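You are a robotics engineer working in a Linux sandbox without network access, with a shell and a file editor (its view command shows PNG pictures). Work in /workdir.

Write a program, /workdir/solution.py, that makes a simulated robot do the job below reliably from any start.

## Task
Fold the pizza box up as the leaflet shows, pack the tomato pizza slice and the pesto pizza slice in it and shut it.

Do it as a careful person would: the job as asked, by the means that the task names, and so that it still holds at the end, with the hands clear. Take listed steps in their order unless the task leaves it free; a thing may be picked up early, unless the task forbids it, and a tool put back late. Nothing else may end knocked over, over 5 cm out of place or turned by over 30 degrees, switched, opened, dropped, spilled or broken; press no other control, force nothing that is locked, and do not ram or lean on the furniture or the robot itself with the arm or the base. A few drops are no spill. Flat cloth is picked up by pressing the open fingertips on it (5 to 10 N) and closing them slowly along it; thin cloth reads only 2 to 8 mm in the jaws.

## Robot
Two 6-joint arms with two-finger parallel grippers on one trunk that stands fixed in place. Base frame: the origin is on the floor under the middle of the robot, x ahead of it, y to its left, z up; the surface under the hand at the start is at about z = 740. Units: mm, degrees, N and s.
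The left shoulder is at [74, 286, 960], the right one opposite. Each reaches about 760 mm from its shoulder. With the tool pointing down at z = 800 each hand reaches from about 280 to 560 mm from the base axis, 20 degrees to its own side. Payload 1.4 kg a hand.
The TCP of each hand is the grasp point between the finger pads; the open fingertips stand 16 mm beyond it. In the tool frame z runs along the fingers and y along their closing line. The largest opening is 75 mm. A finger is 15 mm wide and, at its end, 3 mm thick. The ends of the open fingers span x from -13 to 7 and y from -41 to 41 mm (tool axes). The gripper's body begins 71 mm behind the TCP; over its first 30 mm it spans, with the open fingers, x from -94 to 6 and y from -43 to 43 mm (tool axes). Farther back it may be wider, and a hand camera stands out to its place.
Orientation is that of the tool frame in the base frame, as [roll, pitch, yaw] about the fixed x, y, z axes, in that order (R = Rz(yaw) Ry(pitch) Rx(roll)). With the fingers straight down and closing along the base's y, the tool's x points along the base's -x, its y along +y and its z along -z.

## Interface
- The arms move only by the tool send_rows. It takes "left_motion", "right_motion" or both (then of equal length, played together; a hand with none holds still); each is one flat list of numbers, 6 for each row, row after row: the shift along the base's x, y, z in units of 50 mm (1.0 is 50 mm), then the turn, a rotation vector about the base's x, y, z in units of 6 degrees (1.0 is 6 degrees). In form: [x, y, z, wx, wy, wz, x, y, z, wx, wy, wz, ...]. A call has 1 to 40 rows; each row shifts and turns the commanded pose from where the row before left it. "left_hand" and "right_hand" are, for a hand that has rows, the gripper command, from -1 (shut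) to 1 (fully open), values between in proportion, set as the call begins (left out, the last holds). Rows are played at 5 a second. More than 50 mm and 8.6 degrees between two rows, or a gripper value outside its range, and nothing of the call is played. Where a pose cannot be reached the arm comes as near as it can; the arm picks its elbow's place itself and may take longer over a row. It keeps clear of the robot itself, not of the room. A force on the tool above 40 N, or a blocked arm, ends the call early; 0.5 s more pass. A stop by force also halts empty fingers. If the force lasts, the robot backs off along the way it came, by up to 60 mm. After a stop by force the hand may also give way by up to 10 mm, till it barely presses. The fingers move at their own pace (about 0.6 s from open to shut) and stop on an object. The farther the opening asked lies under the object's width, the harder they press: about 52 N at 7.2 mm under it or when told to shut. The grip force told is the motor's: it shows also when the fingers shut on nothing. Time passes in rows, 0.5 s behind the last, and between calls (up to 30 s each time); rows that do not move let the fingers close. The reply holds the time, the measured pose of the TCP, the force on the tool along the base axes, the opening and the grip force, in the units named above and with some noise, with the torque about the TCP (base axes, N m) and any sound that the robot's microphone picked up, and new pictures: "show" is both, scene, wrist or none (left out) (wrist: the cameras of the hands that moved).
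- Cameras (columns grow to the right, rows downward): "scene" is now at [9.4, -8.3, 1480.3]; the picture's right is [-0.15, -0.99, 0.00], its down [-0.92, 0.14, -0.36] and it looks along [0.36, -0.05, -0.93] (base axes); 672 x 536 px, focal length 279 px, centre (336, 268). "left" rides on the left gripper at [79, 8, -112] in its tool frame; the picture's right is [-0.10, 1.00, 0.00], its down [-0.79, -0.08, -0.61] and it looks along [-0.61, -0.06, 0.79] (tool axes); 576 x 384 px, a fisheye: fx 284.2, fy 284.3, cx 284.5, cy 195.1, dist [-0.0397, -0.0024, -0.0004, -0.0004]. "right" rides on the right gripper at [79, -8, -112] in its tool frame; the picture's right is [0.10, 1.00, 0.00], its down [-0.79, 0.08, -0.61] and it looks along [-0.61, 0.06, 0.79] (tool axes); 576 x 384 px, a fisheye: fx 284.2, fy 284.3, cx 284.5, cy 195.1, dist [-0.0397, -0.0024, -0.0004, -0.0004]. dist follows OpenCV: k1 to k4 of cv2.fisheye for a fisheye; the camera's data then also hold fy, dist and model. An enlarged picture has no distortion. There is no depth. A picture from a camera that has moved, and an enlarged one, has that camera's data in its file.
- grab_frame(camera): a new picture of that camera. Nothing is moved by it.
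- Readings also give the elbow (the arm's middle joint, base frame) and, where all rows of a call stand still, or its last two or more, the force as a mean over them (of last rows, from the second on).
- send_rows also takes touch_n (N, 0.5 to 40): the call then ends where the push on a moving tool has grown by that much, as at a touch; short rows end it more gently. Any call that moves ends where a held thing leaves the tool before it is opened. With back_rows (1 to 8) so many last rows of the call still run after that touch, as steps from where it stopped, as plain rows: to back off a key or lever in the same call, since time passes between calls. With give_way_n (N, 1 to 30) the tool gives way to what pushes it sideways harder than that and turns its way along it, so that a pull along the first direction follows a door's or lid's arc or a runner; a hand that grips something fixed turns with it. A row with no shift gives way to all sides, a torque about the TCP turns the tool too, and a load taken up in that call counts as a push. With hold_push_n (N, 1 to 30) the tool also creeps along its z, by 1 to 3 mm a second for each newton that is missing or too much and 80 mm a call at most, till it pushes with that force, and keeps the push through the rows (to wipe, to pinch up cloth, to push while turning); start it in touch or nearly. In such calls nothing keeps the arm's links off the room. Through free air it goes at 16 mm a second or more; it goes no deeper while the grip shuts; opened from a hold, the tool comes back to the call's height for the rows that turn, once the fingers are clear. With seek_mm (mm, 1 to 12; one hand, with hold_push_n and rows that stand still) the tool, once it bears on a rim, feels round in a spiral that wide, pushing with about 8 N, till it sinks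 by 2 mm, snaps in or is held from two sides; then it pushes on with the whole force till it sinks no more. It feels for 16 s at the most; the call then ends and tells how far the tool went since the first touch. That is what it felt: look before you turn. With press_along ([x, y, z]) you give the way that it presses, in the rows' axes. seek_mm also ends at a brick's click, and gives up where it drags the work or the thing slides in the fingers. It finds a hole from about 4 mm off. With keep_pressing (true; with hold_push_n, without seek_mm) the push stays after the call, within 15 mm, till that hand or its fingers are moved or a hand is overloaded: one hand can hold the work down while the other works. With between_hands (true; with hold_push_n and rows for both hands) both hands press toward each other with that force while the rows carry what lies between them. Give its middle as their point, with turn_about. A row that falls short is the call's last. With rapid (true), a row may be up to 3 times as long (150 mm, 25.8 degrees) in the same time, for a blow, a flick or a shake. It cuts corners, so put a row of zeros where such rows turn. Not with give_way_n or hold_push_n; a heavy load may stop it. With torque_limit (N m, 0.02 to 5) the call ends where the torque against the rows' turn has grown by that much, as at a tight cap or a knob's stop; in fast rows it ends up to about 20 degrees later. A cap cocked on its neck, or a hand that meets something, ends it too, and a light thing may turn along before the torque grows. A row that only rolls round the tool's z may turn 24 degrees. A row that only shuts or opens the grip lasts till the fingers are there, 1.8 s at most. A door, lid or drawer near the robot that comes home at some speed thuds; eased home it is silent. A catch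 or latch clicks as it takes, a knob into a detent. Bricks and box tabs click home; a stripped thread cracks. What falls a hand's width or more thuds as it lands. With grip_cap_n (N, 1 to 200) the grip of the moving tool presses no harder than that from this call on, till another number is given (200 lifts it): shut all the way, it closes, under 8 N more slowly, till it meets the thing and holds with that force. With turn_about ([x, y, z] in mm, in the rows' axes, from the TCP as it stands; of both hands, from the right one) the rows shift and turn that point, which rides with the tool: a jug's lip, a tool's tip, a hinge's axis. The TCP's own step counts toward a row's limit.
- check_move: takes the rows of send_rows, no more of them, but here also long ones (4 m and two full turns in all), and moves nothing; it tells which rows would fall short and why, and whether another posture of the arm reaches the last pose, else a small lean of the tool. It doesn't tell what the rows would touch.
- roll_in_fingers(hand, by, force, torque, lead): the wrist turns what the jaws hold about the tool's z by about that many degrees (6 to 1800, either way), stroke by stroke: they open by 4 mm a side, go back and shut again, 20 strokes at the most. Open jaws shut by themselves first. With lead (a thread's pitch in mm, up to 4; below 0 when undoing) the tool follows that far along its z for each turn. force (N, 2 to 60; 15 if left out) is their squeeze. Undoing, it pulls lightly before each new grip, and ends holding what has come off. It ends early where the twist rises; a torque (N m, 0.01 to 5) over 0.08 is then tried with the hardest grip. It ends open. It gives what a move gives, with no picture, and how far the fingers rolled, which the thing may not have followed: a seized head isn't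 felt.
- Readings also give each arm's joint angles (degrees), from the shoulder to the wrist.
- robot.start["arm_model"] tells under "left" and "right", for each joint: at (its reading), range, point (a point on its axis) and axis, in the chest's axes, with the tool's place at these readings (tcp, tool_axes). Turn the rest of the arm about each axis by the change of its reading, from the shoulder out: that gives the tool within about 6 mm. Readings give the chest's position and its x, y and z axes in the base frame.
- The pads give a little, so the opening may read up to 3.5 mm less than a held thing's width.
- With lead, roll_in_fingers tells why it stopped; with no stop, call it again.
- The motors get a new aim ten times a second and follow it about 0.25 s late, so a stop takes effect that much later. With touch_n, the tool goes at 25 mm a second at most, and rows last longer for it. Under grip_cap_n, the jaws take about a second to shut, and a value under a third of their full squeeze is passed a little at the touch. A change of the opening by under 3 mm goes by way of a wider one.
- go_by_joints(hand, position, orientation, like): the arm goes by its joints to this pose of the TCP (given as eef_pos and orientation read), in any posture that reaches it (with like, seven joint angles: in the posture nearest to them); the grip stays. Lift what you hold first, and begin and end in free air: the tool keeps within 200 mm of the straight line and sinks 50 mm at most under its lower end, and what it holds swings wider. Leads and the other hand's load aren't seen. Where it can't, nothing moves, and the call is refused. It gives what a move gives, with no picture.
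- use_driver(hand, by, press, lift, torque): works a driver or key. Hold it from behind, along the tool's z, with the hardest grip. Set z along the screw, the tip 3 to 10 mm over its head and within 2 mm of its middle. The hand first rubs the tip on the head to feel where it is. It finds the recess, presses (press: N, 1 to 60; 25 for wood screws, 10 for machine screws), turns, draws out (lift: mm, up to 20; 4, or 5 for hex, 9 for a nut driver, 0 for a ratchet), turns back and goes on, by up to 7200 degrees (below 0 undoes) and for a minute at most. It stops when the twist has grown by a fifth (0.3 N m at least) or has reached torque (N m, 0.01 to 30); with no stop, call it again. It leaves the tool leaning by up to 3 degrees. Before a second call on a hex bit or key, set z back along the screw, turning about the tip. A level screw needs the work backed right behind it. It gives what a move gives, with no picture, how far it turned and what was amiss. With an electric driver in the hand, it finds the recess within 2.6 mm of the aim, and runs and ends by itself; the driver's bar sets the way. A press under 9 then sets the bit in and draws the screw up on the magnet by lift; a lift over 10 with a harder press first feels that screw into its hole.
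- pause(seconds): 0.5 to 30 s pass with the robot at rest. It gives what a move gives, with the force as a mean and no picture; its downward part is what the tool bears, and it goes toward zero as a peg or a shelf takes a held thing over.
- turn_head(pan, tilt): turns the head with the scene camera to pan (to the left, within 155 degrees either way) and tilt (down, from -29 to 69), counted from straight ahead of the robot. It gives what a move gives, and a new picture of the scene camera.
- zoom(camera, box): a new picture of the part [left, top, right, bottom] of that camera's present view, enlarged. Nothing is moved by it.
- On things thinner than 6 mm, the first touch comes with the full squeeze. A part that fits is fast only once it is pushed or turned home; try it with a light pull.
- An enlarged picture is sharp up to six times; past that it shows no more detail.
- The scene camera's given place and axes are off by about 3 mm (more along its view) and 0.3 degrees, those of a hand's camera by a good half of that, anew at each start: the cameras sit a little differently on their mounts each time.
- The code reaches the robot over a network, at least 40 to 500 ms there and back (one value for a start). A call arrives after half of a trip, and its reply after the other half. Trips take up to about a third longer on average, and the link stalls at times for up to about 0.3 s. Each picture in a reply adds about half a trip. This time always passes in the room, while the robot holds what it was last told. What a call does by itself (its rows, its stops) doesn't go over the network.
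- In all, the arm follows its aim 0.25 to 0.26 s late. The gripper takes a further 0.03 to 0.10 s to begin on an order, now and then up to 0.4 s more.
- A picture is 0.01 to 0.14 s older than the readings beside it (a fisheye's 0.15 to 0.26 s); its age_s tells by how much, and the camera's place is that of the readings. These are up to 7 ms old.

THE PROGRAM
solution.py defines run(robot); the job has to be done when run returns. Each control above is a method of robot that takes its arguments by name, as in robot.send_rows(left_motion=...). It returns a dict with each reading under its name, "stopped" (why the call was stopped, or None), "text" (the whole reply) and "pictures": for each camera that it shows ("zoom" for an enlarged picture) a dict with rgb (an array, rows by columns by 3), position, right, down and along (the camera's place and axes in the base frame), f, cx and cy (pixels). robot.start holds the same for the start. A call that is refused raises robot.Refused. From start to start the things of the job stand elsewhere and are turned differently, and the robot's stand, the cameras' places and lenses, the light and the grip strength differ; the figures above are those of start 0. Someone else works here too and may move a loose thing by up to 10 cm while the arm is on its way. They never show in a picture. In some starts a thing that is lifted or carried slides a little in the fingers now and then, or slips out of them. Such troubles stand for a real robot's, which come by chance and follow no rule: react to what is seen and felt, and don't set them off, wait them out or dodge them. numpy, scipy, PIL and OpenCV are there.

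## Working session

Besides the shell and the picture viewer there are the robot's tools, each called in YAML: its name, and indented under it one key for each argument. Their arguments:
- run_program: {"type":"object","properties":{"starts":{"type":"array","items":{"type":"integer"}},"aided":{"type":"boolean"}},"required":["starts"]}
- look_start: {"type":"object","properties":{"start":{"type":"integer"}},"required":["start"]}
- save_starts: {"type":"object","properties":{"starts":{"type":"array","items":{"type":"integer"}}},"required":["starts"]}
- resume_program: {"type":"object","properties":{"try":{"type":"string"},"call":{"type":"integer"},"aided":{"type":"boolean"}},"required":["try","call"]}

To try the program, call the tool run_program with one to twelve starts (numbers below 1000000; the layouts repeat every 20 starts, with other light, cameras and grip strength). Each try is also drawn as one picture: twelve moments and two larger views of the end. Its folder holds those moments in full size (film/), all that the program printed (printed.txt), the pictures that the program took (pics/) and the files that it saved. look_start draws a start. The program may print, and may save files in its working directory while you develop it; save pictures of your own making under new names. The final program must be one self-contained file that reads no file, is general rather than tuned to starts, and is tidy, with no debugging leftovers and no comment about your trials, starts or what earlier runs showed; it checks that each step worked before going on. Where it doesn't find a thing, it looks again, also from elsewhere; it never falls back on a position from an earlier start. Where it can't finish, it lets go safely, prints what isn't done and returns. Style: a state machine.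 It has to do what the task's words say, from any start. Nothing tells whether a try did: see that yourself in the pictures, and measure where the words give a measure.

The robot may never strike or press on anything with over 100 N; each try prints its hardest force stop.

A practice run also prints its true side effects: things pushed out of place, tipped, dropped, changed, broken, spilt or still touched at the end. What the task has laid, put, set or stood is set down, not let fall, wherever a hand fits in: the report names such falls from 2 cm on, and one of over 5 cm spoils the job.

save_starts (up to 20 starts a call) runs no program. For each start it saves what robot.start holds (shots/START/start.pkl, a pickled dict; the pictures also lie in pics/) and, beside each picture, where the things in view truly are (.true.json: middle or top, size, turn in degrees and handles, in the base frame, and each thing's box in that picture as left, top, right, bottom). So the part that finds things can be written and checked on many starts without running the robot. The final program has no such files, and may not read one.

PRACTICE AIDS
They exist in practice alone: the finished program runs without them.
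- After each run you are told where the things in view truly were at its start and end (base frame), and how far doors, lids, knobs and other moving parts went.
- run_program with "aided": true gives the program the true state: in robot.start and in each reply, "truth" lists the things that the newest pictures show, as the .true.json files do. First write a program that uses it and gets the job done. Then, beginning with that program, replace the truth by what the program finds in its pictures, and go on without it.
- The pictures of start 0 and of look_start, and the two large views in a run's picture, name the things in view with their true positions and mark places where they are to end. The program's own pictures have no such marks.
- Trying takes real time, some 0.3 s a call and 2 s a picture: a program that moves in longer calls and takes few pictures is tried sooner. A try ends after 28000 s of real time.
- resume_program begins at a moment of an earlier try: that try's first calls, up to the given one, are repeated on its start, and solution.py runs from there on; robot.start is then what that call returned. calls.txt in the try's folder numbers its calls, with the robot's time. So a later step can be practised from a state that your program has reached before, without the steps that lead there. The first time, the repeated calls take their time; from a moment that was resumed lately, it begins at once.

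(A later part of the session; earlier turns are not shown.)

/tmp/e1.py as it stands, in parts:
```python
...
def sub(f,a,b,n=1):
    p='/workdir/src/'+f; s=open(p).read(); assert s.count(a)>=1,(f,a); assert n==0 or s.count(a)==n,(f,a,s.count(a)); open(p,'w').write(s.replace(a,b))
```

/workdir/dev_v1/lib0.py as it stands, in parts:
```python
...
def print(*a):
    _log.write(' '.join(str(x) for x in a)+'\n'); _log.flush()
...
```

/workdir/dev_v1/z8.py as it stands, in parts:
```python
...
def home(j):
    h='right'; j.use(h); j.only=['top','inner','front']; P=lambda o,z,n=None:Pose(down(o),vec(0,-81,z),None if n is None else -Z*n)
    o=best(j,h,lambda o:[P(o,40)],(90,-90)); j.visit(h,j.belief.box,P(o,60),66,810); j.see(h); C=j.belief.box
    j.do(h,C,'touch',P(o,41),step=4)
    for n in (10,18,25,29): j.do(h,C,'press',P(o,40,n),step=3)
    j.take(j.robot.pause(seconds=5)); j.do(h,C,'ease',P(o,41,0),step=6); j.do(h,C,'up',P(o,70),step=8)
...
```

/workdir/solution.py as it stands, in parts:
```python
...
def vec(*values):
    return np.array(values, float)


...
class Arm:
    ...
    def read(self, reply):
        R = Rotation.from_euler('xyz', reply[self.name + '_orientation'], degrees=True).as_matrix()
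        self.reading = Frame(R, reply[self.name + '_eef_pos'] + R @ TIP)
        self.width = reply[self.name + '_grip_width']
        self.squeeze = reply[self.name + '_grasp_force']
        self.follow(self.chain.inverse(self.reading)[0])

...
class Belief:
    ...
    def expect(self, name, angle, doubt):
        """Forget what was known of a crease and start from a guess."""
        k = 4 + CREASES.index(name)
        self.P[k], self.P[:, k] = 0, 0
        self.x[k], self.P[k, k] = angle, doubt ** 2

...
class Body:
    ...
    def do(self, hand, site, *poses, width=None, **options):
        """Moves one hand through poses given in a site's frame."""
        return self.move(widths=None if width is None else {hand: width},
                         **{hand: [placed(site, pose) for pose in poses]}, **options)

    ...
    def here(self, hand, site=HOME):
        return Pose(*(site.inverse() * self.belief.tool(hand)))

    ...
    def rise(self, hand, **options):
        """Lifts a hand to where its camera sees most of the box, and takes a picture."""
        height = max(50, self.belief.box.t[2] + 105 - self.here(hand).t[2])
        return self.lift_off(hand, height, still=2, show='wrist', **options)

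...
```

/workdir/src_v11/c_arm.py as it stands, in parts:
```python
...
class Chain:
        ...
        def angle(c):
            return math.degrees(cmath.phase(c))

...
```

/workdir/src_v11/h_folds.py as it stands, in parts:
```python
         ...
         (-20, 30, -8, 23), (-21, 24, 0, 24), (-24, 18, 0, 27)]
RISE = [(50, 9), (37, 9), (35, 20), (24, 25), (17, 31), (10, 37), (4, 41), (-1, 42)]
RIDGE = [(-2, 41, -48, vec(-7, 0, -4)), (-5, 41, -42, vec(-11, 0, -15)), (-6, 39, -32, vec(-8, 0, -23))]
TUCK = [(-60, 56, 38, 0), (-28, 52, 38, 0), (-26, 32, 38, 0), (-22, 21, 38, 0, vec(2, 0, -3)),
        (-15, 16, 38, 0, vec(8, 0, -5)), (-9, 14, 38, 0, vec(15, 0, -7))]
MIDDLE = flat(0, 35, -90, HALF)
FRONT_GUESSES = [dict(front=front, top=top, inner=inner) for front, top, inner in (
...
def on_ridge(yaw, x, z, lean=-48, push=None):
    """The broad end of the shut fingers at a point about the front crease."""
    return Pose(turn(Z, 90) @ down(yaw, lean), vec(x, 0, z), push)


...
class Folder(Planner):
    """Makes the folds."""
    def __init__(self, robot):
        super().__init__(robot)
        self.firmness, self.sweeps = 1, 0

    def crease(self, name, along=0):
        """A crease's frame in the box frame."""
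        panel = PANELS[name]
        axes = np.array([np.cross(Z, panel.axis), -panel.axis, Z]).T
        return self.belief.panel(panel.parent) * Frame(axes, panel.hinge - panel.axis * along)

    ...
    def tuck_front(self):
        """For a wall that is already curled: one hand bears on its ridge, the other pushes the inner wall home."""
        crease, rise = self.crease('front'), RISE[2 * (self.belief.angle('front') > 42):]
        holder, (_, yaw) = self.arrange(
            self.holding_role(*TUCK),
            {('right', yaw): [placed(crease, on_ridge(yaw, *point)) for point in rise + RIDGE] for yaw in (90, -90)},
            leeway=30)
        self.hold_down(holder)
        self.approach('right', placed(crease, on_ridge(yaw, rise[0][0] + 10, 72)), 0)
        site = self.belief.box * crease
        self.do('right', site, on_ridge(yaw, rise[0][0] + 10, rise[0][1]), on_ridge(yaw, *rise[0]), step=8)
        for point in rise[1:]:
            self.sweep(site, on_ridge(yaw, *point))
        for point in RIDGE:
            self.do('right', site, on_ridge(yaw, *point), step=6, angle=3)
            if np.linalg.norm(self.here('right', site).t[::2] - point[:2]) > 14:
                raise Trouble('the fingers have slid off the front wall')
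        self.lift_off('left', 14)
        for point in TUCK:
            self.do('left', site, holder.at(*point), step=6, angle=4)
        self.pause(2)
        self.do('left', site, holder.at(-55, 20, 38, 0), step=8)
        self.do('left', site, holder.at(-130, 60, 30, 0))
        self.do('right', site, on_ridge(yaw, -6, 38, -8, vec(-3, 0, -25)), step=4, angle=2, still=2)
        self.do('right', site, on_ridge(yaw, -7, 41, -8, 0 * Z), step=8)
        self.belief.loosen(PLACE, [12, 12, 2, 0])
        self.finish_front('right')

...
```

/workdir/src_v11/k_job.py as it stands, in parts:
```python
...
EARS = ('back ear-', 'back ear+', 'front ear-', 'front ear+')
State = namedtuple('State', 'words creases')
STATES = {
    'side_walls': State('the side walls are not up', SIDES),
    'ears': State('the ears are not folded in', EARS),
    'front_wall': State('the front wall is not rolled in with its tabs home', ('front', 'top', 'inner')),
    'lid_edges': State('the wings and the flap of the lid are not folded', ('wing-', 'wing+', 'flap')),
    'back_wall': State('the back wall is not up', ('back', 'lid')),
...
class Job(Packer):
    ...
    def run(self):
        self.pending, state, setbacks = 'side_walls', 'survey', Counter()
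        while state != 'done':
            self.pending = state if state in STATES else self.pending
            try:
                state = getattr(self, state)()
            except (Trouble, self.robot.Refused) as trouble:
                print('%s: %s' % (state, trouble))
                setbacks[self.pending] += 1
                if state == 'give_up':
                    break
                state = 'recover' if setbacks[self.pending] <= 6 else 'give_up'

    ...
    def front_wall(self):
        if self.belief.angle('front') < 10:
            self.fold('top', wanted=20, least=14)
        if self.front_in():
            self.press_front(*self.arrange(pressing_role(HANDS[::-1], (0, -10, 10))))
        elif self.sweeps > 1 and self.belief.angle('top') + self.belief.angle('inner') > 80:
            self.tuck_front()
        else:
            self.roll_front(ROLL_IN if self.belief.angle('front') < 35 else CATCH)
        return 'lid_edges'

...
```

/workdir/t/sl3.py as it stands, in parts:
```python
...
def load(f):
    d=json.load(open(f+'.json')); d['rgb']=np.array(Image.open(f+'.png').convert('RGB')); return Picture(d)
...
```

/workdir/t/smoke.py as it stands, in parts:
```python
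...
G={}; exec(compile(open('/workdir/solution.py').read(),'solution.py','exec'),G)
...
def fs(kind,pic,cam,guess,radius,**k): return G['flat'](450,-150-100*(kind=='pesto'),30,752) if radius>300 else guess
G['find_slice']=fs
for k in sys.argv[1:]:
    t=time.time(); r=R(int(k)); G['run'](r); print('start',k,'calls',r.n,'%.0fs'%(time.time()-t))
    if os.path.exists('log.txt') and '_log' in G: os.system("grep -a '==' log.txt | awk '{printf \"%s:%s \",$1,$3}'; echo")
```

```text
truly, at the end (base frame, mm): pizza box middle [390.0, 111.0, 741.0], turned -20.0 degrees; tomato pizza slice middle [509.0, -116.0, 763.0], turned 141.0 degrees; pizza box inside top [390.0, 113.0, 743.0], turned -20.0 degrees; pesto pizza slice middle [442.0, -190.0, 763.0], turned 134.0 degrees; pizza box inner wall middle [359.0, 27.0, 782.0], turned to 54.6 degrees (shut 90.0, open 0.0); pizza box left back ear middle [362.0, 211.0, 761.0], turned to 86.8 degrees (shut 90.0, open 0.0); pizza box right back ear middle [476.0, 169.0, 760.0], turned to 88.2 degrees (shut 90.0, open 0.0); pizza box left side middle [313.0, 140.0, 760.0], turned to 87.4 degrees (shut 90.0, open 0.0); pizza box back wall middle [426.0, 210.0, 742.0], turned to 0.1 degrees (shut 90.0, open 0.0); pizza box wall top middle [352.0, 10.0, 774.0], turned to 56.6 degrees (shut 90.0, open 0.0); pizza box right side middle [466.0, 83.0, 760.0], turned to 89.2 degrees (shut 90.0, open 0.0); pizza box front wall middle [356.0, 19.0, 756.0], turned to 53.0 degrees (shut 90.0, open 0.0); pizza box left front ear middle [305.0, 53.0, 761.0], turned to 88.0 degrees (shut 90.0, open 0.0); pizza box right front ear middle [416.0, 12.0, 760.0], turned to 88.7 degrees (shut 90.0, open 0.0); pizza box lid middle [461.0, 303.0,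 742.0], turned to -0.1 degrees (shut 90.0, open 0.0); pizza box left lid wing middle [377.0, 337.0, 742.0], turned to 0.1 degrees (shut 90.0, open 0.0)
truly, parts that move: pizza box left side turns from 90 (shut) to 0 (open) degrees: 0 at the start, 0 to 146.1 on the way, 87.4 at the end; pizza box left back ear turns from 90 (shut) to 0 (open) degrees: 0 at the start, -27.9 to 146.4 on the way, 86.8 at the end; pizza box back wall turns from 90 (shut) to 0 (open) degrees: -0 at the start, -0.9 to 0.6 on the way, 0.1 at the end; pizza box left front ear turns from 90 (shut) to 0 (open) degrees: 0 at the start, -27.9 to 150 on the way, 88 at the end; pizza box left lid wing turns from 90 (shut) to 0 (open) degrees: 0 at the start, 0 to 0.1 on the way, 0.1 at the end; pizza box front wall turns from 90 (shut) to 0 (open) degrees: -0 at the start, -0 to 91.5 on the way, 53 at the end; pizza box wall top turns from 90 (shut) to 0 (open) degrees: 0 at the start, 0 to 96.5 on the way, 56.6 at the end; pizza box lid turns from 90 (shut) to 0 (open) degrees: 0 at the start, -0.3 to 0.2 on the way, -0.1 at the end
front_wall: the front wall has not stayed rolled in
front_wall: the front wall has not stayed rolled in
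front_wall: the front wall has not stayed rolled in
front_wall: the front wall has not stayed rolled in
front_wall: the fingers have slid off the front wall
front_wall: the fingers have slid off the front wall
front_wall: the fingers have slid off the front wall
Not done: the front wall is not rolled in with its tabs home; the wings and the flap of the lid are not folded; the back wall is not up; the slices are not both packed; the lid is not shut.

start 1022: the program ran to its end; ended at 1384 s after 514 calls; force stops 1, the hardest at 40 N; side effects: none; picture: runs/108_start1022/film.png
truly, at the start (base frame, mm): pizza box middle [384.0, 166.0, 741.0], turned 21.0 degrees; tomato pizza slice middle [326.0, -122.0, 763.0], turned 117.0 degrees; pizza box inside top [383.0, 168.0, 743.0], turned 21.0 degrees; pesto pizza slice middle [234.0, -162.0, 763.0], turned 110.0 degrees; slim beaker middle [400.0, -640.0, 796.0], turned -90.0 degrees; pizza box left side middle [290.0, 131.0, 741.0], turned to 0.0 degrees (shut 90.0, open 0.0); pizza box back wall middle [347.0, 265.0, 741.0], turned to -0.0 degrees (shut 90.0, open 0.0); pizza box front wall middle [421.0, 67.0, 741.0], turned to -0.0 degrees (shut 90.0, open 0.0); pizza box left back ear middle [254.0, 229.0, 741.0], turned to 0.0 degrees (shut 90.0, open 0.0); pizza box right side middle [478.0, 201.0, 741.0], turned to 0.0 degrees (shut 90.0, open 0.0); pizza box left front ear middle [327.0, 32.0, 741.0], turned to 0.0 degrees (shut 90.0, open 0.0); pizza box wall top middle [428.0, 47.0, 741.0], turned to 0.0 degrees (shut 90.0, open 0.0); pizza box right back ear middle [441.0, 299.0, 741.0], turned to 0.0 degrees (shut 90.0, open 0.0); pizza box inner wall middle [436.0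, 27.0, 741.0], turned to 0.0 degrees (shut 90.0, open 0.0); pizza box right front ear middle [514.0, 102.0, 741.0], turned to 0.0 degrees (shut 90.0, open 0.0); pizza box lid middle [312.0, 358.0, 741.0], turned to 0.0 degrees (shut 90.0, open 0.0)
truly, at the end (base frame, mm): pizza box middle [363.0, 107.0, 741.0], turned 10.0 degrees; tomato pizza slice middle [399.0, 113.0, 754.0], turned 100.0 degrees; pizza box inside top [362.0, 108.0, 743.0], turned 10.0 degrees; pesto pizza slice middle [328.0, 101.0, 754.0], turned 99.0 degrees; slim beaker middle [400.0, -640.0, 796.0], turned -90.0 degrees; beaker ring middle [257.0, -689.0, 748.0], turned -82.0 degrees; spacer tube middle [430.0, -750.0, 790.0], turned -90.0 degrees; pizza box left back ear middle [289.0, 179.0, 760.0], turned to 89.2 degrees (shut 90.0, open 0.0); pizza box back wall middle [348.0, 193.0, 760.0], turned to 86.7 degrees (shut 90.0, open 0.0); pizza box right back ear middle [408.0, 199.0, 760.0], turned to 89.2 degrees (shut 90.0, open 0.0); serving board middle [280.0, -142.0, 746.0], turned 114.0 degrees
truly, parts that move: pizza box left side turns from 90 (shut) to 0 (open) degrees: 0 at the start, 0 to 143.6 on the way, 89.5 at the end; pizza box back wall turns from 90 (shut) to 0 (open) degrees: -0 at the start, -0.4 to 90.7 on the way, 86.7 at the end; pizza box front wall turns from 90 (shut) to 0 (open) degrees: -0 at the start, -0 to 90.8 on the way, 89.3 at the end; pizza box left back ear turns from 90 (shut) to 0 (open) degrees: 0 at the start, -17.4 to 148.8 on the way, 89.2 at the end; pizza box right side turns from 90 (shut) to 0 (open) degrees: 0 at the start, 0 to 142.8 on the way, 89.5 at the end; pizza box left front ear turns from 90 (shut) to 0 (open) degrees: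 0 at the start, -16.9 to 148.1 on the way, 89.5 at the end; pizza box wall top turns from 90 (shut) to 0 (open) degrees: 0 at the start, 0 to 98.3 on the way, 81.1 at the end; pizza box right back ear turns from 90 (shut) to 0 (open) degrees: 0 at the start, -19.9 to 146.2 on the way, 89.2 at the end

start 1023: the program ran to its end; ended at 1533 s after 589 calls; force stops 2, the hardest at 40 N; side effects: none; picture: runs/108_start1023/film.png
truly, at the start (base frame, mm): pizza box middle [326.0, 73.0, 741.0], turned 32.0 degrees; tomato pizza slice middle [554.0, -265.0, 763.0], turned 76.0 degrees; pizza box inside top [325.0, 75.0, 743.0], turned 32.0 degrees; pesto pizza slice middle [458.0, -235.0, 763.0], turned 69.0 degrees; pizza box back wall middle [270.0, 162.0, 741.0], turned to -0.0 degrees (shut 90.0, open 0.0); pizza box right side middle [411.0, 126.0, 741.0], turned to 0.0 degrees (shut 90.0, open 0.0); pizza box right back ear middle [355.0, 215.0, 741.0], turned to 0.0 degrees (shut 90.0, open 0.0); pizza box left side middle [242.0, 20.0, 741.0], turned to 0.0 degrees (shut 90.0, open 0.0); pizza box left back ear middle [186.0, 108.0, 741.0], turned to 0.0 degrees (shut 90.0, open 0.0); pizza box front wall middle [382.0, -16.0, 741.0], turned to -0.0 degrees (shut 90.0, open 0.0); pizza box lid middle [217.0, 247.0, 741.0], turned to 0.0 degrees (shut 90.0, open 0.0); pizza box right front ear middle [467.0, 37.0, 741.0], turned to 0.0 degrees (shut 90.0, open 0.0); pizza box wall top middle [394.0, -35.0, 741.0], turned to 0.0 degrees (shut 90.0, open 0.0); pizza box right lid wing middle [293.0, 297.0, 741.0], turned to 0.0 degrees (shut 90.0, open 0.0); pizza box left front ear middle [298.0, -70.0, 741.0], turned to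 0.0 degrees (shut 90.0, open 0.0); pizza box left lid wing middle [139.0, 201.0, 741.0], turned to 0.0 degrees (shut 90.0, open 0.0)
truly, at the end (base frame, mm): pizza box middle [340.0, 100.0, 741.0], turned 1.0 degrees; tomato pizza slice middle [303.0, 108.0, 754.0], turned 91.0 degrees; pizza box inside top [340.0, 102.0, 743.0], turned 1.0 degrees; pesto pizza slice middle [379.0, 110.0, 754.0], turned 91.0 degrees; pizza box left back ear middle [279.0, 183.0, 760.0], turned to 89.2 degrees (shut 90.0, open 0.0); pizza box back wall middle [339.0, 188.0, 760.0], turned to 86.8 degrees (shut 90.0, open 0.0); pizza box right back ear middle [400.0, 184.0, 760.0], turned to 89.2 degrees (shut 90.0, open 0.0); serving board middle [506.0, -250.0, 746.0], turned 73.0 degrees; slim beaker middle [450.0, -840.0, 796.0], turned -90.0 degrees
truly, parts that move: pizza box back wall turns from 90 (shut) to 0 (open) degrees: -0 at the start, -0.6 to 90.7 on the way, 86.8 at the end; pizza box right side turns from 90 (shut) to 0 (open) degrees: 0 at the start, 0 to 146.2 on the way, 89.5 at the end; pizza box right back ear turns from 90 (shut) to 0 (open) degrees: 0 at the start, -27.9 to 148.5 on the way, 89.2 at the end; pizza box left side turns from 90 (shut) to 0 (open) degrees: 0 at the start, 0 to 140.2 on the way, 89.5 at the end; pizza box left back ear turns from 90 (shut) to 0 (open) degrees: 0 at the start, -9 to 148.5 on the way, 89.2 at the end; pizza box front wall turns from 90 (shut) to 0 (open) degrees: -0 at the start, -0.1 to 91.2 on the way, 89.2 at the end; pizza box lid turns from 90 (shut) to 0 (open) degrees: 0 at the start, -0.8 to 95.9 on the way, 95.5 at the end; pizza box right front ear turns from 90 (shut) to 0 (open) degrees: 0 at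 the start, -28 to 148.1 on the way, 89.5 at the end
```

```bash
cd /workdir; cp solution.py runs/final_108.py; cp -r src src_v12; python3 - <<'E'
exec(open('/tmp/e1.py').read())
s=open('src/h_folds.py').read()
a=s.index('RISE = ['); b=s.index('MIDDLE = flat')
s=s[:a]+'''RISE = [(50, 9), (37, 9), (35, 20), (24, 25), (17, 30), (10, 33), (4, 35)]
RIDGE = [(-5, 41, -42, vec(-11, 0, -15)), (-6, 39, -32, vec(-8, 0, -23))]
TUCK = [(-60, 56, 38, 0), (-28, 52, 38, 0), (-26, 32, 38, 0), (-22, 21, 38, 0, vec(2, 0, -3)),
        (-15, 16, 38, 0, vec(8, 0, -5)), (-9, 14, 38, 0, vec(13, 0, -6)), (-45, 18, 38, 0), (-40, 6, 38, 0),
        (-18, 7, 38, 0, vec(3, 0, -1)), (-9, 8, 38, 0, vec(15, 0, -3))]
'''+s[b:]
open('src/h_folds.py','w').write(s)
sub('h_folds.py', """        for point in RIDGE:
""", """        for height in range(37, 50, 2):
            self.do('right', site, on_ridge(yaw, -2, height, push=vec(-7, 0, -3)), step=6)
            if self.here('right', site).t[0] < -3:
                break
        for point in RIDGE:
""")
sub('h_folds.py', "self.firmness, self.sweeps = 1, 0", "self.firmness, self.sweeps, self.tucks = 1, 0, 0")
sub('h_folds.py', """        site = self.belief.box * crease
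        self.do('right', site, on_ridge(yaw, rise[0][0] + 10""", """        site, self.tucks = self.belief.box * crease, self.tucks + 1
        self.do('right', site, on_ridge(yaw, rise[0][0] + 10""")
sub('k_job.py', "elif self.sweeps > 1 and self", "elif self.tucks < 4 * (self.sweeps - 1) and self")
sub('k_job.py', "State = namedtuple('State', 'words creases')", "State = namedtuple('State', 'words creases retries', defaults=(6,))")
sub('k_job.py', "('front', 'top', 'inner')),", "('front', 'top', 'inner'), 14),")
sub('k_job.py', "setbacks[self.pending] <= 6 else", "setbacks[self.pending] <= STATES[self.pending].retries else")
E
cat > dev/extra.py <<'E'
_rf=Folder.tuck_front
Folder.tucks=0
def rf(s):
    LAST['once']=LAST.get('once',0)+1
    if LAST['once']==3: raise SystemExit
    return _rf(s)
Folder.tuck_front=rf
E
python3 mk.py dev lid_edges runs/101_start61/cp_front_wall_383.pkl runs/101_start61/cp_front_wall_503.pkl runs/080_start46/cp_front_wall_254.pkl runs/080_start47/cp_front_wall_298.pkl; python3 - <<'E'
import pickle
n,st=pickle.load(open('/workdir/runs/101_start61/cp_front_wall_383.pkl','rb'))[:2]
print(n, {k:v for k,v in (st[2] if isinstance(st,tuple) else st).items() if k in('sweeps','tucks','pending')})
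E
grep -n "CHECKPOINT" -A8 dev/trace.py | head -50
```

```text
63:    if CHECKPOINT and robot.start['time_s']>5:
64-        import zlib
65:        cps=pickle.loads(zlib.decompress(base64.b64decode(CHECKPOINT))); q=np.array(robot.start['left_joint angles'])[JOINTS]
66-        def far(c): return sum(np.abs(thaw(c[1][2]).arms[h].q-np.array(robot.start[h+'_joint angles'])[JOINTS]).sum() for h in HANDS)
67-        state,(n,t,st,room)=min(cps,key=far); JOB=thaw(st); JOB.robot=Spy(robot,n); JOB.__dict__.setdefault('boxed',set()); JOB.sweeps=2; JOB.__dict__.setdefault('handled',set()); JOB.__dict__.setdefault('carry_height',50); JOB.belief.arms=JOB.arms; JOB.belief.room=Room.__new__(Room); JOB.room.__dict__.update(room); JOB.room.inside=JOB.room.inside.astype(float)
68-        JOB.survey=lambda:(JOB.__dict__.pop('survey'),state)[1]
69-    else: JOB=Job(Spy(robot))
70-    JOB.run()Traceback (most recent call last):
  File "<stdin>", line 3, in <module>
AttributeError: 'float' object has no attribute 'items'
```

resume_program:
  try: "101_start61"
  call: 383
  aided: true

```text
start 61: the program ran to its end; ended at 1233 s after 68 calls; force stops 0; side effects: none; picture: runs/109_start61/film.png
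truly, at the start (base frame, mm): pizza box middle [470.0, 170.0, 741.0], turned 14.0 degrees; tomato pizza slice middle [509.0, -116.0, 763.0], turned 141.0 degrees; pizza box inside top [470.0, 171.0, 743.0], turned 14.0 degrees; pesto pizza slice middle [442.0, -190.0, 763.0], turned 134.0 degrees; pizza box left lid wing middle [332.0, 350.0, 741.0], turned to 0.0 degrees (shut 90.0, open 0.0); pizza box lid flap middle [399.0, 462.0, 741.0], turned to 0.0 degrees (shut 90.0, open 0.0); pizza box lid middle [421.0, 369.0, 741.0], turned to 0.0 degrees (shut 90.0, open 0.0); pizza box left back ear middle [348.0, 247.0, 741.0], turned to 0.0 degrees (shut 90.0, open 0.0); pizza box right lid wing middle [509.0, 393.0, 741.0], turned to 0.0 degrees (shut 90.0, open 0.0); pizza box back wall middle [445.0, 272.0, 741.0], turned to -0.0 degrees (shut 90.0, open 0.0); beaker ring middle [407.0, -739.0, 748.0], turned -82.0 degrees; pizza box right back ear middle [542.0, 295.0, 741.0], turned to 0.0 degrees (shut 90.0, open 0.0); pizza box left side middle [373.0, 146.0, 741.0], turned to 0.0 degrees (shut 90.0, open 0.0); slim beaker middle [550.0, -690.0, 796.0], turned -90.0 degrees; serving board middle [476.0, -153.0, 746.0], turned 138.0 degrees
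truly, at the end (base frame, mm): pizza box middle [392.0, 101.0, 742.0], turned -20.0 degrees; tomato pizza slice middle [509.0, -116.0, 763.0], turned 141.0 degrees; pizza box inside top [393.0, 103.0, 743.0], turned -20.0 degrees; pesto pizza slice middle [442.0, -190.0, 763.0], turned 134.0 degrees; pizza box wall top middle [363.0, 23.0, 779.0], turned to 79.4 degrees (shut 90.0, open 0.0); pizza box inner wall middle [364.0, 27.0, 762.0], turned to 99.3 degrees (shut 90.0, open 0.0); pizza box front wall middle [362.0, 20.0, 760.0], turned to 89.3 degrees (shut 90.0, open 0.0); pizza box left back ear middle [364.0, 202.0, 760.0], turned to 87.1 degrees (shut 90.0, open 0.0); pizza box right back ear middle [479.0, 160.0, 760.0], turned to 86.0 degrees (shut 90.0, open 0.0); pizza box left front ear middle [308.0, 44.0, 761.0], turned to 89.4 degrees (shut 90.0, open 0.0); pizza box back wall middle [429.0, 200.0, 742.0], turned to -0.0 degrees (shut 90.0, open 0.0); pizza box right front ear middle [419.0, 3.0, 761.0], turned to 89.4 degrees (shut 90.0, open 0.0); pizza box left side middle [315.0, 130.0, 760.0], turned to 88.3 degrees (shut 90.0, open 0.0); pizza box right side middle [469.0, 73.0, 760.0], turned to 88.3 degrees (shut 90.0, open 0.0); pizza box lid middle [463.0, 294.0, 741.0], turned to 0.0 degrees (shut 90.0, open 0.0); pizza box left lid wing middle [379.0, 328.0, 742.0], turned to 0.1 degrees (shut 90.0, open 0.0)
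truly, parts that move: pizza box left lid wing turns from 90 (shut) to 0 (open) degrees: 0 at the start, 0 to 0.1 on the way, 0.1 at the end; pizza box lid flap turns from 90 (shut) to 0 (open) degrees: 0 at the start, 0 to 0 on the way, 0 at the end; pizza box lid turns from 90 (shut) to 0 (open) degrees: 0 at the start, -0.3 to 0.2 on the way, 0 at the end; pizza box left back ear turns from 90 (shut) to 0 (open) degrees: 0 at the start, 0 to 87.2 on the way, 87.1 at the end; pizza box right lid wing turns from 90 (shut) to 0 (open) degrees: 0 at the start, 0 to 0 on the way, 0 at the end; pizza box back wall turns from 90 (shut) to 0 (open) degrees: -0 at the start, -0.9 to 0.2 on the way, -0 at the end; pizza box right back ear turns from 90 (shut) to 0 (open) degrees: 0 at the start, 0 to 86.1 on the way, 86 at the end; pizza box left side turns from 90 (shut) to 0 (open) degrees: 0 at the start, 0 to 89.4 on the way, 88.3 at the end
front_wall: the fingers have slid off the front wall
```

```bash
cd /workdir; sh V 109_start61 390 480 front,top,inner | grep  "tuck_front\|sweep\|TROU\|click" | sed 's/ w0.[0-9] g[0-9]*//g' | head -64
```

```text
394 tuck_front l[-7 37 -2] F[0 1 -16] W20 r[-3 -121 22] F[0 0 -1] W0 T(392,99,0,-20,0) front=52 inner=68 top=38
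395 sweep l[-7 37 -2] F[0 1 -16] W20 r[-1 -116 23] F[0 1 -2] W0 T(392,99,0,-20,0) front=52 inner=68 top=38
396 sweep l[-7 37 -2] F[0 1 -16] W20 r[-5 -112 24] F[0 0 -1] W1 T(392,99,0,-20,0) front=52 inner=68 top=38
397 sweep l[-7 37 -2] F[0 1 -17] W20 r[-4 -108 27] F[0 1 -1] W2 T(392,99,0,-20,0) front=57 inner=68 top=38
398 sweep l[-7 37 -2] F[0 1 -16] W20 r[-4 -99 31] F[0 2 -1] W2 T(392,99,0,-20,0) front=74 inner=68 top=38
399 tuck_front l[-7 37 -2] F[0 1 -16] W19 r[-5 -86 36] F[0 4 0] W3 T(392,99,0,-20,0) front=91 inner=68 top=38
400 tuck_front l[-7 37 -2] F[0 1 -16] W19 r[-5 -86 36] F[0 2 1] W4 T(392,99,0,-20,0) front=91 inner=68 top=38
401 tuck_front l[-7 37 -2] F[0 1 -16] W20 r[-5 -86 36] F[0 1 2] W4 T(392,99,0,-20,0) front=91 inner=68 top=38
402 tuck_front l[-7 37 -2] F[0 1 -16] W20 r[-5 -86 36] F[0 1 3] W2 T(392,99,0,-20,0) front=91 inner=68 top=38
403 tuck_front l[-7 37 -2] F[0 1 -16] W19 r[-3 -82 45] F[0 2 0] W2 T(392,99,0,-20,0) front=86 inner=68 top=38
404 tuck_front l[-7 37 -2] F[0 1 -16] W20 r[-9 -66 42] F[0 -1 -4] W4 T(392,99,0,-20,0) front=62 inner=76 top=43
423 tuck_front l[-5 36 -3] F[0 2 -16] W19 r[-1 -121 21] F[0 -1 1] W1 T(392,101,0,-20,0) front=52 inner=68 top=38
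424 sweep l[-5 36 -3] F[0 2 -16] W18 r[0 -114 24] F[0 -2 2] W0 T(392,101,0,-20,0) front=52 inner=68 top=38
425 sweep l[-5 36 -3] F[0 2 -16] W18 r[-1 -111 26] F[0 -2 1] W2 T(392,101,0,-20,0) front=52 inner=68 top=38
426 sweep l[-5 36 -3] F[0 2 -16] W19 r[-1 -106 29] F[0 -1 2] W1 T(392,101,0,-20,0) front=59 inner=68 top=38
427 sweep l[-5 36 -3] F[0 2 -16] W18 r[-1 -102 31] F[0 1 0] W2 T(392,101,0,-20,0) front=69 inner=68 top=38
428 tuck_front l[-5 36 -3] F[0 2 -16] W18 r[-3 -85 38] F[0 4 0] W5 T(392,101,0,-20,0) front=91 inner=68 top=38
429 tuck_front l[-5 36 -3] F[0 2 -16] W19 r[-4 -86 36] F[0 3 1] W6 T(392,101,0,-20,0) front=91 inner=68 top=38
430 tuck_front l[-5 36 -3] F[0 2 -16] W19 r[-4 -86 36] F[0 2 2] W4 T(392,101,0,-20,0) front=91 inner=68 top=38
431 tuck_front l[-5 36 -3] F[0 2 -16] W19 r[-4 -86 36] F[0 2 3] W3 T(392,101,0,-20,0) front=91 inner=68 top=38
432 tuck_front l[-5 36 -3] F[0 2 -16] W18 r[-2 -81 43] F[-1 1 3] W1 T(392,101,0,-20,0) front=90 inner=68 top=38
433 tuck_front l[-5 36 -3] F[0 2 -15] W19 r[-7 -77 41] F[0 7 -11] W15 T(392,101,0,-20,0) front=92 inner=67 top=47
434 tuck_front l[-5 36 -3] F[0 2 -15] W18 r[-7 -79 38] F[0 6 -21] W20 T(392,101,0,-20,0) front=92 inner=54 top=55
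435 tuck_front l[-4 35 9] F[-1 2 4] W1 r[-7 -79 38] F[0 6 -21] W23 T(392,101,0,-20,0) front=92 inner=53 top=56
436 tuck_front l[-2 -30 54] F[-1 3 4] W0 r[-7 -78 38] F[0 6 -21] W21 T(392,101,0,-20,0) front=92 inner=53 top=57
437 tuck_front l[-5 -62 50] F[-1 2 2] W2 r[-7 -78 38] F[0 6 -21] W21 T(392,101,0,-20,0) front=92 inner=53 top=57
438 tuck_front l[-5 -65 35] F[0 1 1] W3 r[-7 -78 38] F[0 6 -21] W23 T(392,101,0,-20,0) front=92 inner=55 top=56
439 tuck_front l[-5 -68 28] F[0 0 -3] W5 r[-7 -78 38] F[0 6 -21] W21 T(392,101,0,-20,0) front=91 inner=77 top=57
440 tuck_front l[-6 -80 25] F[0 -7 -6] W9 r[-7 -78 38] F[0 6 -21] W22 T(392,101,0,-20,0) front=91 inner=93 top=59
441 tuck_front l[-6 -89 23] F[0 -11 -7] W15 r[-7 -79 38] F[0 6 -21] W21 T(392,101,2,-20,1) front=89 inner=106 top=68
442 tuck_front l[-4 -47 18] F[-1 3 3] W2 r[-7 -78 38] F[0 6 -21] W21 T(392,101,1,-20,0) front=91 inner=107 top=72
443 tuck_front l[-5 -51 5] F[-1 2 1] W1 r[-7 -78 38] F[0 6 -21] W20 T(392,101,0,-20,0) front=91 inner=107 top=72
444 tuck_front l[-7 -77 4] F[-1 2 3] W1 r[-7 -78 38] F[0 6 -21] W20 T(392,101,0,-20,0) front=91 inner=107 top=72
445 tuck_front l[-7 -90 7] F[-1 -10 -1] W14 r[-6 -78 39] F[0 6 -21] W24 T(392,101,0,-20,0) front=91 inner=106 top=74
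446 tuck_front l[-8 -90 7] F[-1 -10 0] W12 r[-6 -78 39] F[0 6 -21] W23 T(392,101,0,-20,0) front=91 inner=106 top=74
447 tuck_front l[-2 -37 21] F[-1 3 3] W0 r[-6 -77 39] F[0 6 -21] W20 T(392,101,0,-20,0) front=91 inner=104 top=74
448 tuck_front l[-2 40 59] F[-1 3 4] W1 r[-6 -77 39] F[0 6 -21] W22 T(392,101,0,-20,0) front=91 inner=104 top=74
449 tuck_front l[-2 40 59] F[-1 3 4] W0 r[-6 -77 35] F[1 2 -23] W22 T(392,102,0,-20,0) front=91 inner=99 top=79
450 tuck_front l[-2 40 59] F[-1 3 4] W1 r[-2 -80 40] F[0 0 1] W2 T(392,101,1,-20,0) front=89 inner=99 top=79
```

```bash
cd /workdir; python3 - <<'E'
exec(open('/tmp/e1.py').read())
sub('h_folds.py', "(17, 30), (10, 33), (4, 35)]\n", "(17, 31), (10, 37), (4, 41), (-1, 42)]\nRISE_SHARES = 0.98, 0.92, 1.02, 0.88\n")
sub('h_folds.py', """        crease, rise = self.crease('front'), RISE[2 * (self.belief.angle('front') > 42):]
""", """        crease, share = self.crease('front'), RISE_SHARES[self.tucks % 4]
        rise = [(x, z * share) for x, z in RISE[2 * (self.belief.angle('front') > 42):]]
""")
sub('h_folds.py', """        for height in range(37, 50, 2):
            self.do('right', site, on_ridge(yaw, -2, height, push=vec(-7, 0, -3)), step=6)
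""", """        for height in np.arange(rise[-1][1], 49, 2):
            self.do('right', site, on_ridge(yaw, -2, height, push=vec(-9, 0, -4)), step=6)
""")
E
sed -i 's/Folder.tucks=0/Folder.tucks=1/' dev/extra.py
python3 mk.py dev lid_edges runs/101_start61/cp_front_wall_383.pkl runs/101_start61/cp_front_wall_503.pkl runs/080_start46/cp_front_wall_254.pkl runs/080_start47/cp_front_wall_298.pkl; grep -n "def tuck_front" -A34 src/h_folds.py
```

```text
279:    def tuck_front(self):
280-        """For a wall that is already curled: one hand bears on its ridge, the other pushes the inner wall home."""
281-        crease, share = self.crease('front'), RISE_SHARES[self.tucks % 4]
282-        rise = [(x, z * share) for x, z in RISE[2 * (self.belief.angle('front') > 42):]]
283-        holder, (_, yaw) = self.arrange(
284-            self.holding_role(*TUCK),
285-            {('right', yaw): [placed(crease, on_ridge(yaw, *point)) for point in rise + RIDGE] for yaw in (90, -90)},
286-            leeway=30)
287-        self.hold_down(holder)
288-        self.approach('right', placed(crease, on_ridge(yaw, rise[0][0] + 10, 72)), 0)
289-        site, self.tucks = self.belief.box * crease, self.tucks + 1
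290-        self.do('right', site, on_ridge(yaw, rise[0][0] + 10, rise[0][1]), on_ridge(yaw, *rise[0]), step=8)
291-        for point in rise[1:]:
292-            self.sweep(site, on_ridge(yaw, *point))
293-        for height in np.arange(rise[-1][1], 49, 2):
294-            self.do('right', site, on_ridge(yaw, -2, height, push=vec(-9, 0, -4)), step=6)
295-            if self.here('right', site).t[0] < -3:
296-                break
297-        for point in RIDGE:
298-            self.do('right', site, on_ridge(yaw, *point), step=6, angle=3)
299-            if np.linalg.norm(self.here('right', site).t[::2] - point[:2]) > 14:
300-                raise Trouble('the fingers have slid off the front wall')
301-        self.lift_off('left', 14)
302-        for point in TUCK:
303-            self.do('left', site, holder.at(*point), step=6, angle=4)
304-        self.pause(2)
305-        self.do('left', site, holder.at(-55, 20, 38, 0), step=8)
306-        self.do('left', site, holder.at(-130, 60, 30, 0))
307-        self.do('right', site, on_ridge(yaw, -6, 38, -8, vec(-3, 0, -25)), step=4, angle=2, still=2)
308-        self.do('right', site, on_ridge(yaw, -7, 41, -8, 0 * Z), step=8)
309-        self.belief.loosen(PLACE, [12, 12, 2, 0])
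310-        self.finish_front('right')
311-
312-    def pinch_front(self, grasp, site):
313-        """Sinks the jaws over the rolled wall and squeezes the tabs up to their slots, unless the wall jams."""
```

resume_program:
  try: "101_start61"
  call: 383
  aided: true

```text
start 61: the program ran to its end; ended at 1157 s after 38 calls; force stops 0; side effects: none; picture: runs/110_start61/film.png
truly, at the start (base frame, mm): pizza box middle [470.0, 170.0, 741.0], turned 14.0 degrees; tomato pizza slice middle [509.0, -116.0, 763.0], turned 141.0 degrees; pizza box inside top [470.0, 171.0, 743.0], turned 14.0 degrees; pesto pizza slice middle [442.0, -190.0, 763.0], turned 134.0 degrees; pizza box left lid wing middle [332.0, 350.0, 741.0], turned to 0.0 degrees (shut 90.0, open 0.0); pizza box lid flap middle [399.0, 462.0, 741.0], turned to 0.0 degrees (shut 90.0, open 0.0); pizza box lid middle [421.0, 369.0, 741.0], turned to 0.0 degrees (shut 90.0, open 0.0); pizza box left back ear middle [348.0, 247.0, 741.0], turned to 0.0 degrees (shut 90.0, open 0.0); pizza box right lid wing middle [509.0, 393.0, 741.0], turned to 0.0 degrees (shut 90.0, open 0.0); pizza box back wall middle [445.0, 272.0, 741.0], turned to -0.0 degrees (shut 90.0, open 0.0); beaker ring middle [407.0, -739.0, 748.0], turned -82.0 degrees; pizza box right back ear middle [542.0, 295.0, 741.0], turned to 0.0 degrees (shut 90.0, open 0.0); pizza box left side middle [373.0, 146.0, 741.0], turned to 0.0 degrees (shut 90.0, open 0.0); slim beaker middle [550.0, -690.0, 796.0], turned -90.0 degrees; serving board middle [476.0, -153.0, 746.0], turned 138.0 degrees
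truly, at the end (base frame, mm): pizza box middle [391.0, 100.0, 741.0], turned -20.0 degrees; tomato pizza slice middle [509.0, -116.0, 763.0], turned 141.0 degrees; pizza box inside top [392.0, 101.0, 743.0], turned -20.0 degrees; pesto pizza slice middle [442.0, -190.0, 763.0], turned 134.0 degrees; pizza box wall top middle [362.0, 21.0, 779.0], turned to 79.1 degrees (shut 90.0, open 0.0); pizza box inner wall middle [364.0, 25.0, 762.0], turned to 99.5 degrees (shut 90.0, open 0.0); pizza box front wall middle [361.0, 18.0, 760.0], turned to 89.3 degrees (shut 90.0, open 0.0); pizza box right back ear middle [477.0, 158.0, 760.0], turned to 86.0 degrees (shut 90.0, open 0.0); pizza box left back ear middle [363.0, 200.0, 760.0], turned to 87.1 degrees (shut 90.0, open 0.0); pizza box back wall middle [427.0, 199.0, 741.0], turned to 0.0 degrees (shut 90.0, open 0.0); pizza box left front ear middle [307.0, 41.0, 761.0], turned to 89.4 degrees (shut 90.0, open 0.0); pizza box right front ear middle [418.0, 1.0, 761.0], turned to 89.4 degrees (shut 90.0, open 0.0); pizza box right side middle [468.0, 72.0, 760.0], turned to 88.3 degrees (shut 90.0, open 0.0); pizza box left side middle [314.0, 128.0, 760.0], turned to 88.3 degrees (shut 90.0, open 0.0); pizza box lid middle [461.0, 292.0, 741.0], turned to -0.0 degrees (shut 90.0, open 0.0); pizza box right lid wing middle [548.0, 264.0, 742.0], turned to 0.2 degrees (shut 90.0, open 0.0)
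truly, parts that move: pizza box left lid wing turns from 90 (shut) to 0 (open) degrees: 0 at the start, 0 to 0.1 on the way, 0.1 at the end; pizza box lid flap turns from 90 (shut) to 0 (open) degrees: 0 at the start, 0 to 0 on the way, 0 at the end; pizza box lid turns from 90 (shut) to 0 (open) degrees: 0 at the start, -0.3 to 0.1 on the way, -0 at the end; pizza box left back ear turns from 90 (shut) to 0 (open) degrees: 0 at the start, 0 to 87.2 on the way, 87.1 at the end; pizza box right lid wing turns from 90 (shut) to 0 (open) degrees: 0 at the start, 0 to 0.2 on the way, 0.2 at the end; pizza box back wall turns from 90 (shut) to 0 (open) degrees: -0 at the start, -1 to 0.2 on the way, 0 at the end; pizza box right back ear turns from 90 (shut) to 0 (open) degrees: 0 at the start, 0 to 86.1 on the way, 86 at the end; pizza box left side turns from 90 (shut) to 0 (open) degrees: 0 at the start, 0 to 89.3 on the way, 88.3 at the end
```

```bash
cd /workdir; sh V 110_start61 390 480 front,top,inner | grep  "tuck_front\|sweep\|TROU\|click" | sed 's/ w0.[0-9] g[0-9]*//g' | head -64; grep -a "click" runs/110_start61/log.txt | tail -3
```

```text
396 tuck_front l[-5 35 -3] F[0 2 -16] W19 r[-3 -120 20] F[0 0 -1] W1 T(391,99,0,-20,0) front=52 inner=68 top=38
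397 sweep l[-5 35 -3] F[0 2 -16] W19 r[-2 -116 20] F[0 0 -1] W1 T(391,99,0,-20,0) front=52 inner=68 top=38
398 sweep l[-5 35 -3] F[0 2 -16] W20 r[-4 -112 22] F[0 -1 0] W0 T(391,99,0,-20,0) front=52 inner=68 top=38
399 sweep l[-5 35 -3] F[0 2 -16] W19 r[-4 -109 24] F[0 -2 3] W0 T(391,99,0,-20,0) front=54 inner=68 top=38
400 sweep l[-5 35 -3] F[0 2 -16] W21 r[-1 -101 34] F[0 0 2] W2 T(391,99,0,-20,0) front=69 inner=68 top=38
401 sweep l[-5 35 -3] F[0 2 -16] W19 r[0 -91 40] F[0 1 1] W1 T(391,99,0,-20,0) front=82 inner=68 top=38
402 tuck_front l[-5 35 -3] F[0 1 -16] W19 r[-3 -76 47] F[0 6 -3] W6 T(391,99,0,-20,0) front=91 inner=68 top=42
403 tuck_front l[-4 35 -2] F[0 2 -16] W18 r[-7 -76 43] F[0 7 -12] W13 T(391,99,0,-20,0) front=92 inner=64 top=50
404 tuck_front l[-4 35 -2] F[0 2 -16] W19 r[-6 -78 39] F[0 6 -21] W21 T(391,100,0,-20,0) front=92 inner=54 top=57
405 tuck_front l[-4 32 8] F[-1 2 4] W1 r[-6 -78 39] F[0 6 -21] W22 T(391,100,0,-20,0) front=92 inner=53 top=58
406 tuck_front l[-1 -29 54] F[-1 2 3] W2 r[-6 -78 39] F[0 6 -21] W21 T(392,100,0,-20,0) front=91 inner=53 top=59
407 tuck_front l[-2 -63 50] F[-1 3 3] W0 r[-6 -77 39] F[0 6 -21] W20 T(392,100,0,-20,0) front=91 inner=53 top=60
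408 tuck_front l[-3 -64 33] F[-1 1 0] W2 r[-6 -77 39] F[0 6 -21] W23 T(392,100,0,-20,0) front=91 inner=59 top=59
409 tuck_front l[-4 -67 29] F[0 -1 -3] W5 r[-6 -77 39] F[0 6 -21] W23 T(392,100,0,-20,0) front=91 inner=73 top=59
410 tuck_front l[-5 -79 25] F[0 -7 -7] W10 r[-6 -77 39] F[0 6 -21] W23 T(392,100,0,-20,0) front=90 inner=93 top=62
411 tuck_front l[-6 -87 23] F[0 -12 -8] W16 r[-5 -78 39] F[0 6 -21] W20 T(392,100,2,-20,1) front=89 inner=105 top=71
412 tuck_front l[1 -46 19] F[-1 3 2] W2 r[-5 -77 40] F[0 6 -20] W20 T(392,100,0,-20,0) front=91 inner=107 top=69
413 tuck_front l[-1 -51 5] F[-1 2 1] W1 r[-5 -77 40] F[0 6 -20] W20 T(392,100,0,-20,0) front=91 inner=107 top=69
414 tuck_front l[-1 -77 6] F[-1 2 2] W2 r[-5 -77 40] F[0 6 -20] W22 T(392,100,0,-20,0) front=91 inner=107 top=69
415 tuck_front l[-3 -90 7] F[-1 -11 -1] W13 r[-5 -77 39] F[0 6 -21] W22 T(391,100,0,-20,0) front=91 inner=110 top=70
416 tuck_front l[-3 -89 7] F[-1 -11 0] W13 r[-5 -77 39] F[0 6 -21] W22 T(391,99,0,-20,0) front=91 inner=108 top=72
417 tuck_front l[1 -37 23] F[-1 3 3] W2 r[-5 -77 39] F[0 6 -21] W20 T(391,99,0,-20,0) front=91 inner=103 top=76
418 tuck_front l[0 40 58] F[-1 3 5] W0 r[-5 -77 39] F[0 6 -20] W20 T(391,100,0,-20,0) front=91 inner=101 top=77
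419 tuck_front l[0 40 59] F[-1 3 4] W0 r[-4 -76 35] F[1 2 -22] W24 T(391,100,0,-20,0) front=91 inner=100 top=79
420 tuck_front l[0 40 59] F[-1 3 4] W1 r[-1 -80 44] F[0 0 0] W1 T(391,100,0,-20,0) front=89 inner=100 top=79
  NOTE 419 heard: click, click
```

```bash
cd /workdir; rm dev/extra.py; python3 - <<'E'
exec(open('/tmp/e1.py').read())
sub('h_folds.py', "RISE_SHARES = 0.98, 0.92, 1.02, 0.88", "RISE_SHARES = 0.92, 0.87, 0.97, 0.84")
sub('h_folds.py', '''"""For a wall that is already curled: one hand bears on its ridge, the other pushes the inner wall home."""''', '''"""For a wall that is already curled: one hand bears on its ridge, the other pushes the inner wall home.

        The ridge's height is known only roughly, so each attempt takes an arc of another height.
        """''')
E
python3 mk.py final; awk 'length>120' solution.py; diff runs/final_108.py solution.py | grep '^>' ; cd t; timeout 300 python3 smoke.py 6 | tail -3; cat > /tmp/sm2.py <<'E'
import re
s=open('/workdir/t/smoke.py').read()
s=s.replace("G['find_slice']=fs","""G['find_slice']=fs
F=G['Folder']; ff=F.finish_front; C=[0]
def f2(s,hand):
    C[0]+=1; print('finish',s.sweeps,s.tucks)
    if C[0]<8:
        for n,a in (('front',52),('top',40),('inner',66)): s.belief.expect(n,a,3)
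        raise G['Trouble']('test')
    return ff(s,hand)
F.finish_front=f2""")
exec(s)
E
timeout 400 python3 /tmp/sm2.py 6 | tail -20
```

```text
> RISE_SHARES = 0.92, 0.87, 0.97, 0.84
> RIDGE = [(-5, 41, -42, vec(-11, 0, -15)), (-6, 39, -32, vec(-8, 0, -23))]
>         (-15, 16, 38, 0, vec(8, 0, -5)), (-9, 14, 38, 0, vec(13, 0, -6)), (-45, 18, 38, 0), (-40, 6, 38, 0),
>         (-18, 7, 38, 0, vec(3, 0, -1)), (-9, 8, 38, 0, vec(15, 0, -3))]
>         self.firmness, self.sweeps, self.tucks = 1, 0, 0
>         """For a wall that is already curled: one hand bears on its ridge, the other pushes the inner wall home.
> 
>         The ridge's height is known only roughly, so each attempt takes an arc of another height.
>         """
>         crease, share = self.crease('front'), RISE_SHARES[self.tucks % 4]
>         rise = [(x, z * share) for x, z in RISE[2 * (self.belief.angle('front') > 42):]]
>         site, self.tucks = self.belief.box * crease, self.tucks + 1
>         for height in np.arange(rise[-1][1], 49, 2):
>             self.do('right', site, on_ridge(yaw, -2, height, push=vec(-9, 0, -4)), step=6)
>             if self.here('right', site).t[0] < -3:
>                 break
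> State = namedtuple('State', 'words creases retries', defaults=(6,))
>     'front_wall': State('the front wall is not rolled in with its tabs home', ('front', 'top', 'inner'), 14),
>                 state = 'recover' if setbacks[self.pending] <= STATES[self.pending].retries else 'give_up'
>         elif self.tucks < 4 * (self.sweeps - 1) and self.belief.angle('top') + self.belief.angle('inner') > 80:
start 6 calls 452 8s
finish 1 0
front_wall: test
finish 2 0
front_wall: test
front_wall: the fingers have slid off the front wall
front_wall: the fingers have slid off the front wall
front_wall: the fingers have slid off the front wall
front_wall: the fingers have slid off the front wall
finish 3 4
front_wall: test
front_wall: the fingers have slid off the front wall
front_wall: the fingers have slid off the front wall
front_wall: the fingers have slid off the front wall
front_wall: the fingers have slid off the front wall
front_wall: no place is found for the box where the hands reach
front_wall: no place is found for the box where the hands reach
front_wall: no place is found for the box where the hands reach
front_wall: no place is found for the box where the hands reach
Not done: the front wall is not rolled in with its tabs home; the wings and the flap of the lid are not folded; the back wall is not up; the slices are not both packed; the lid is not shut.
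start 6 calls 570 14s
```

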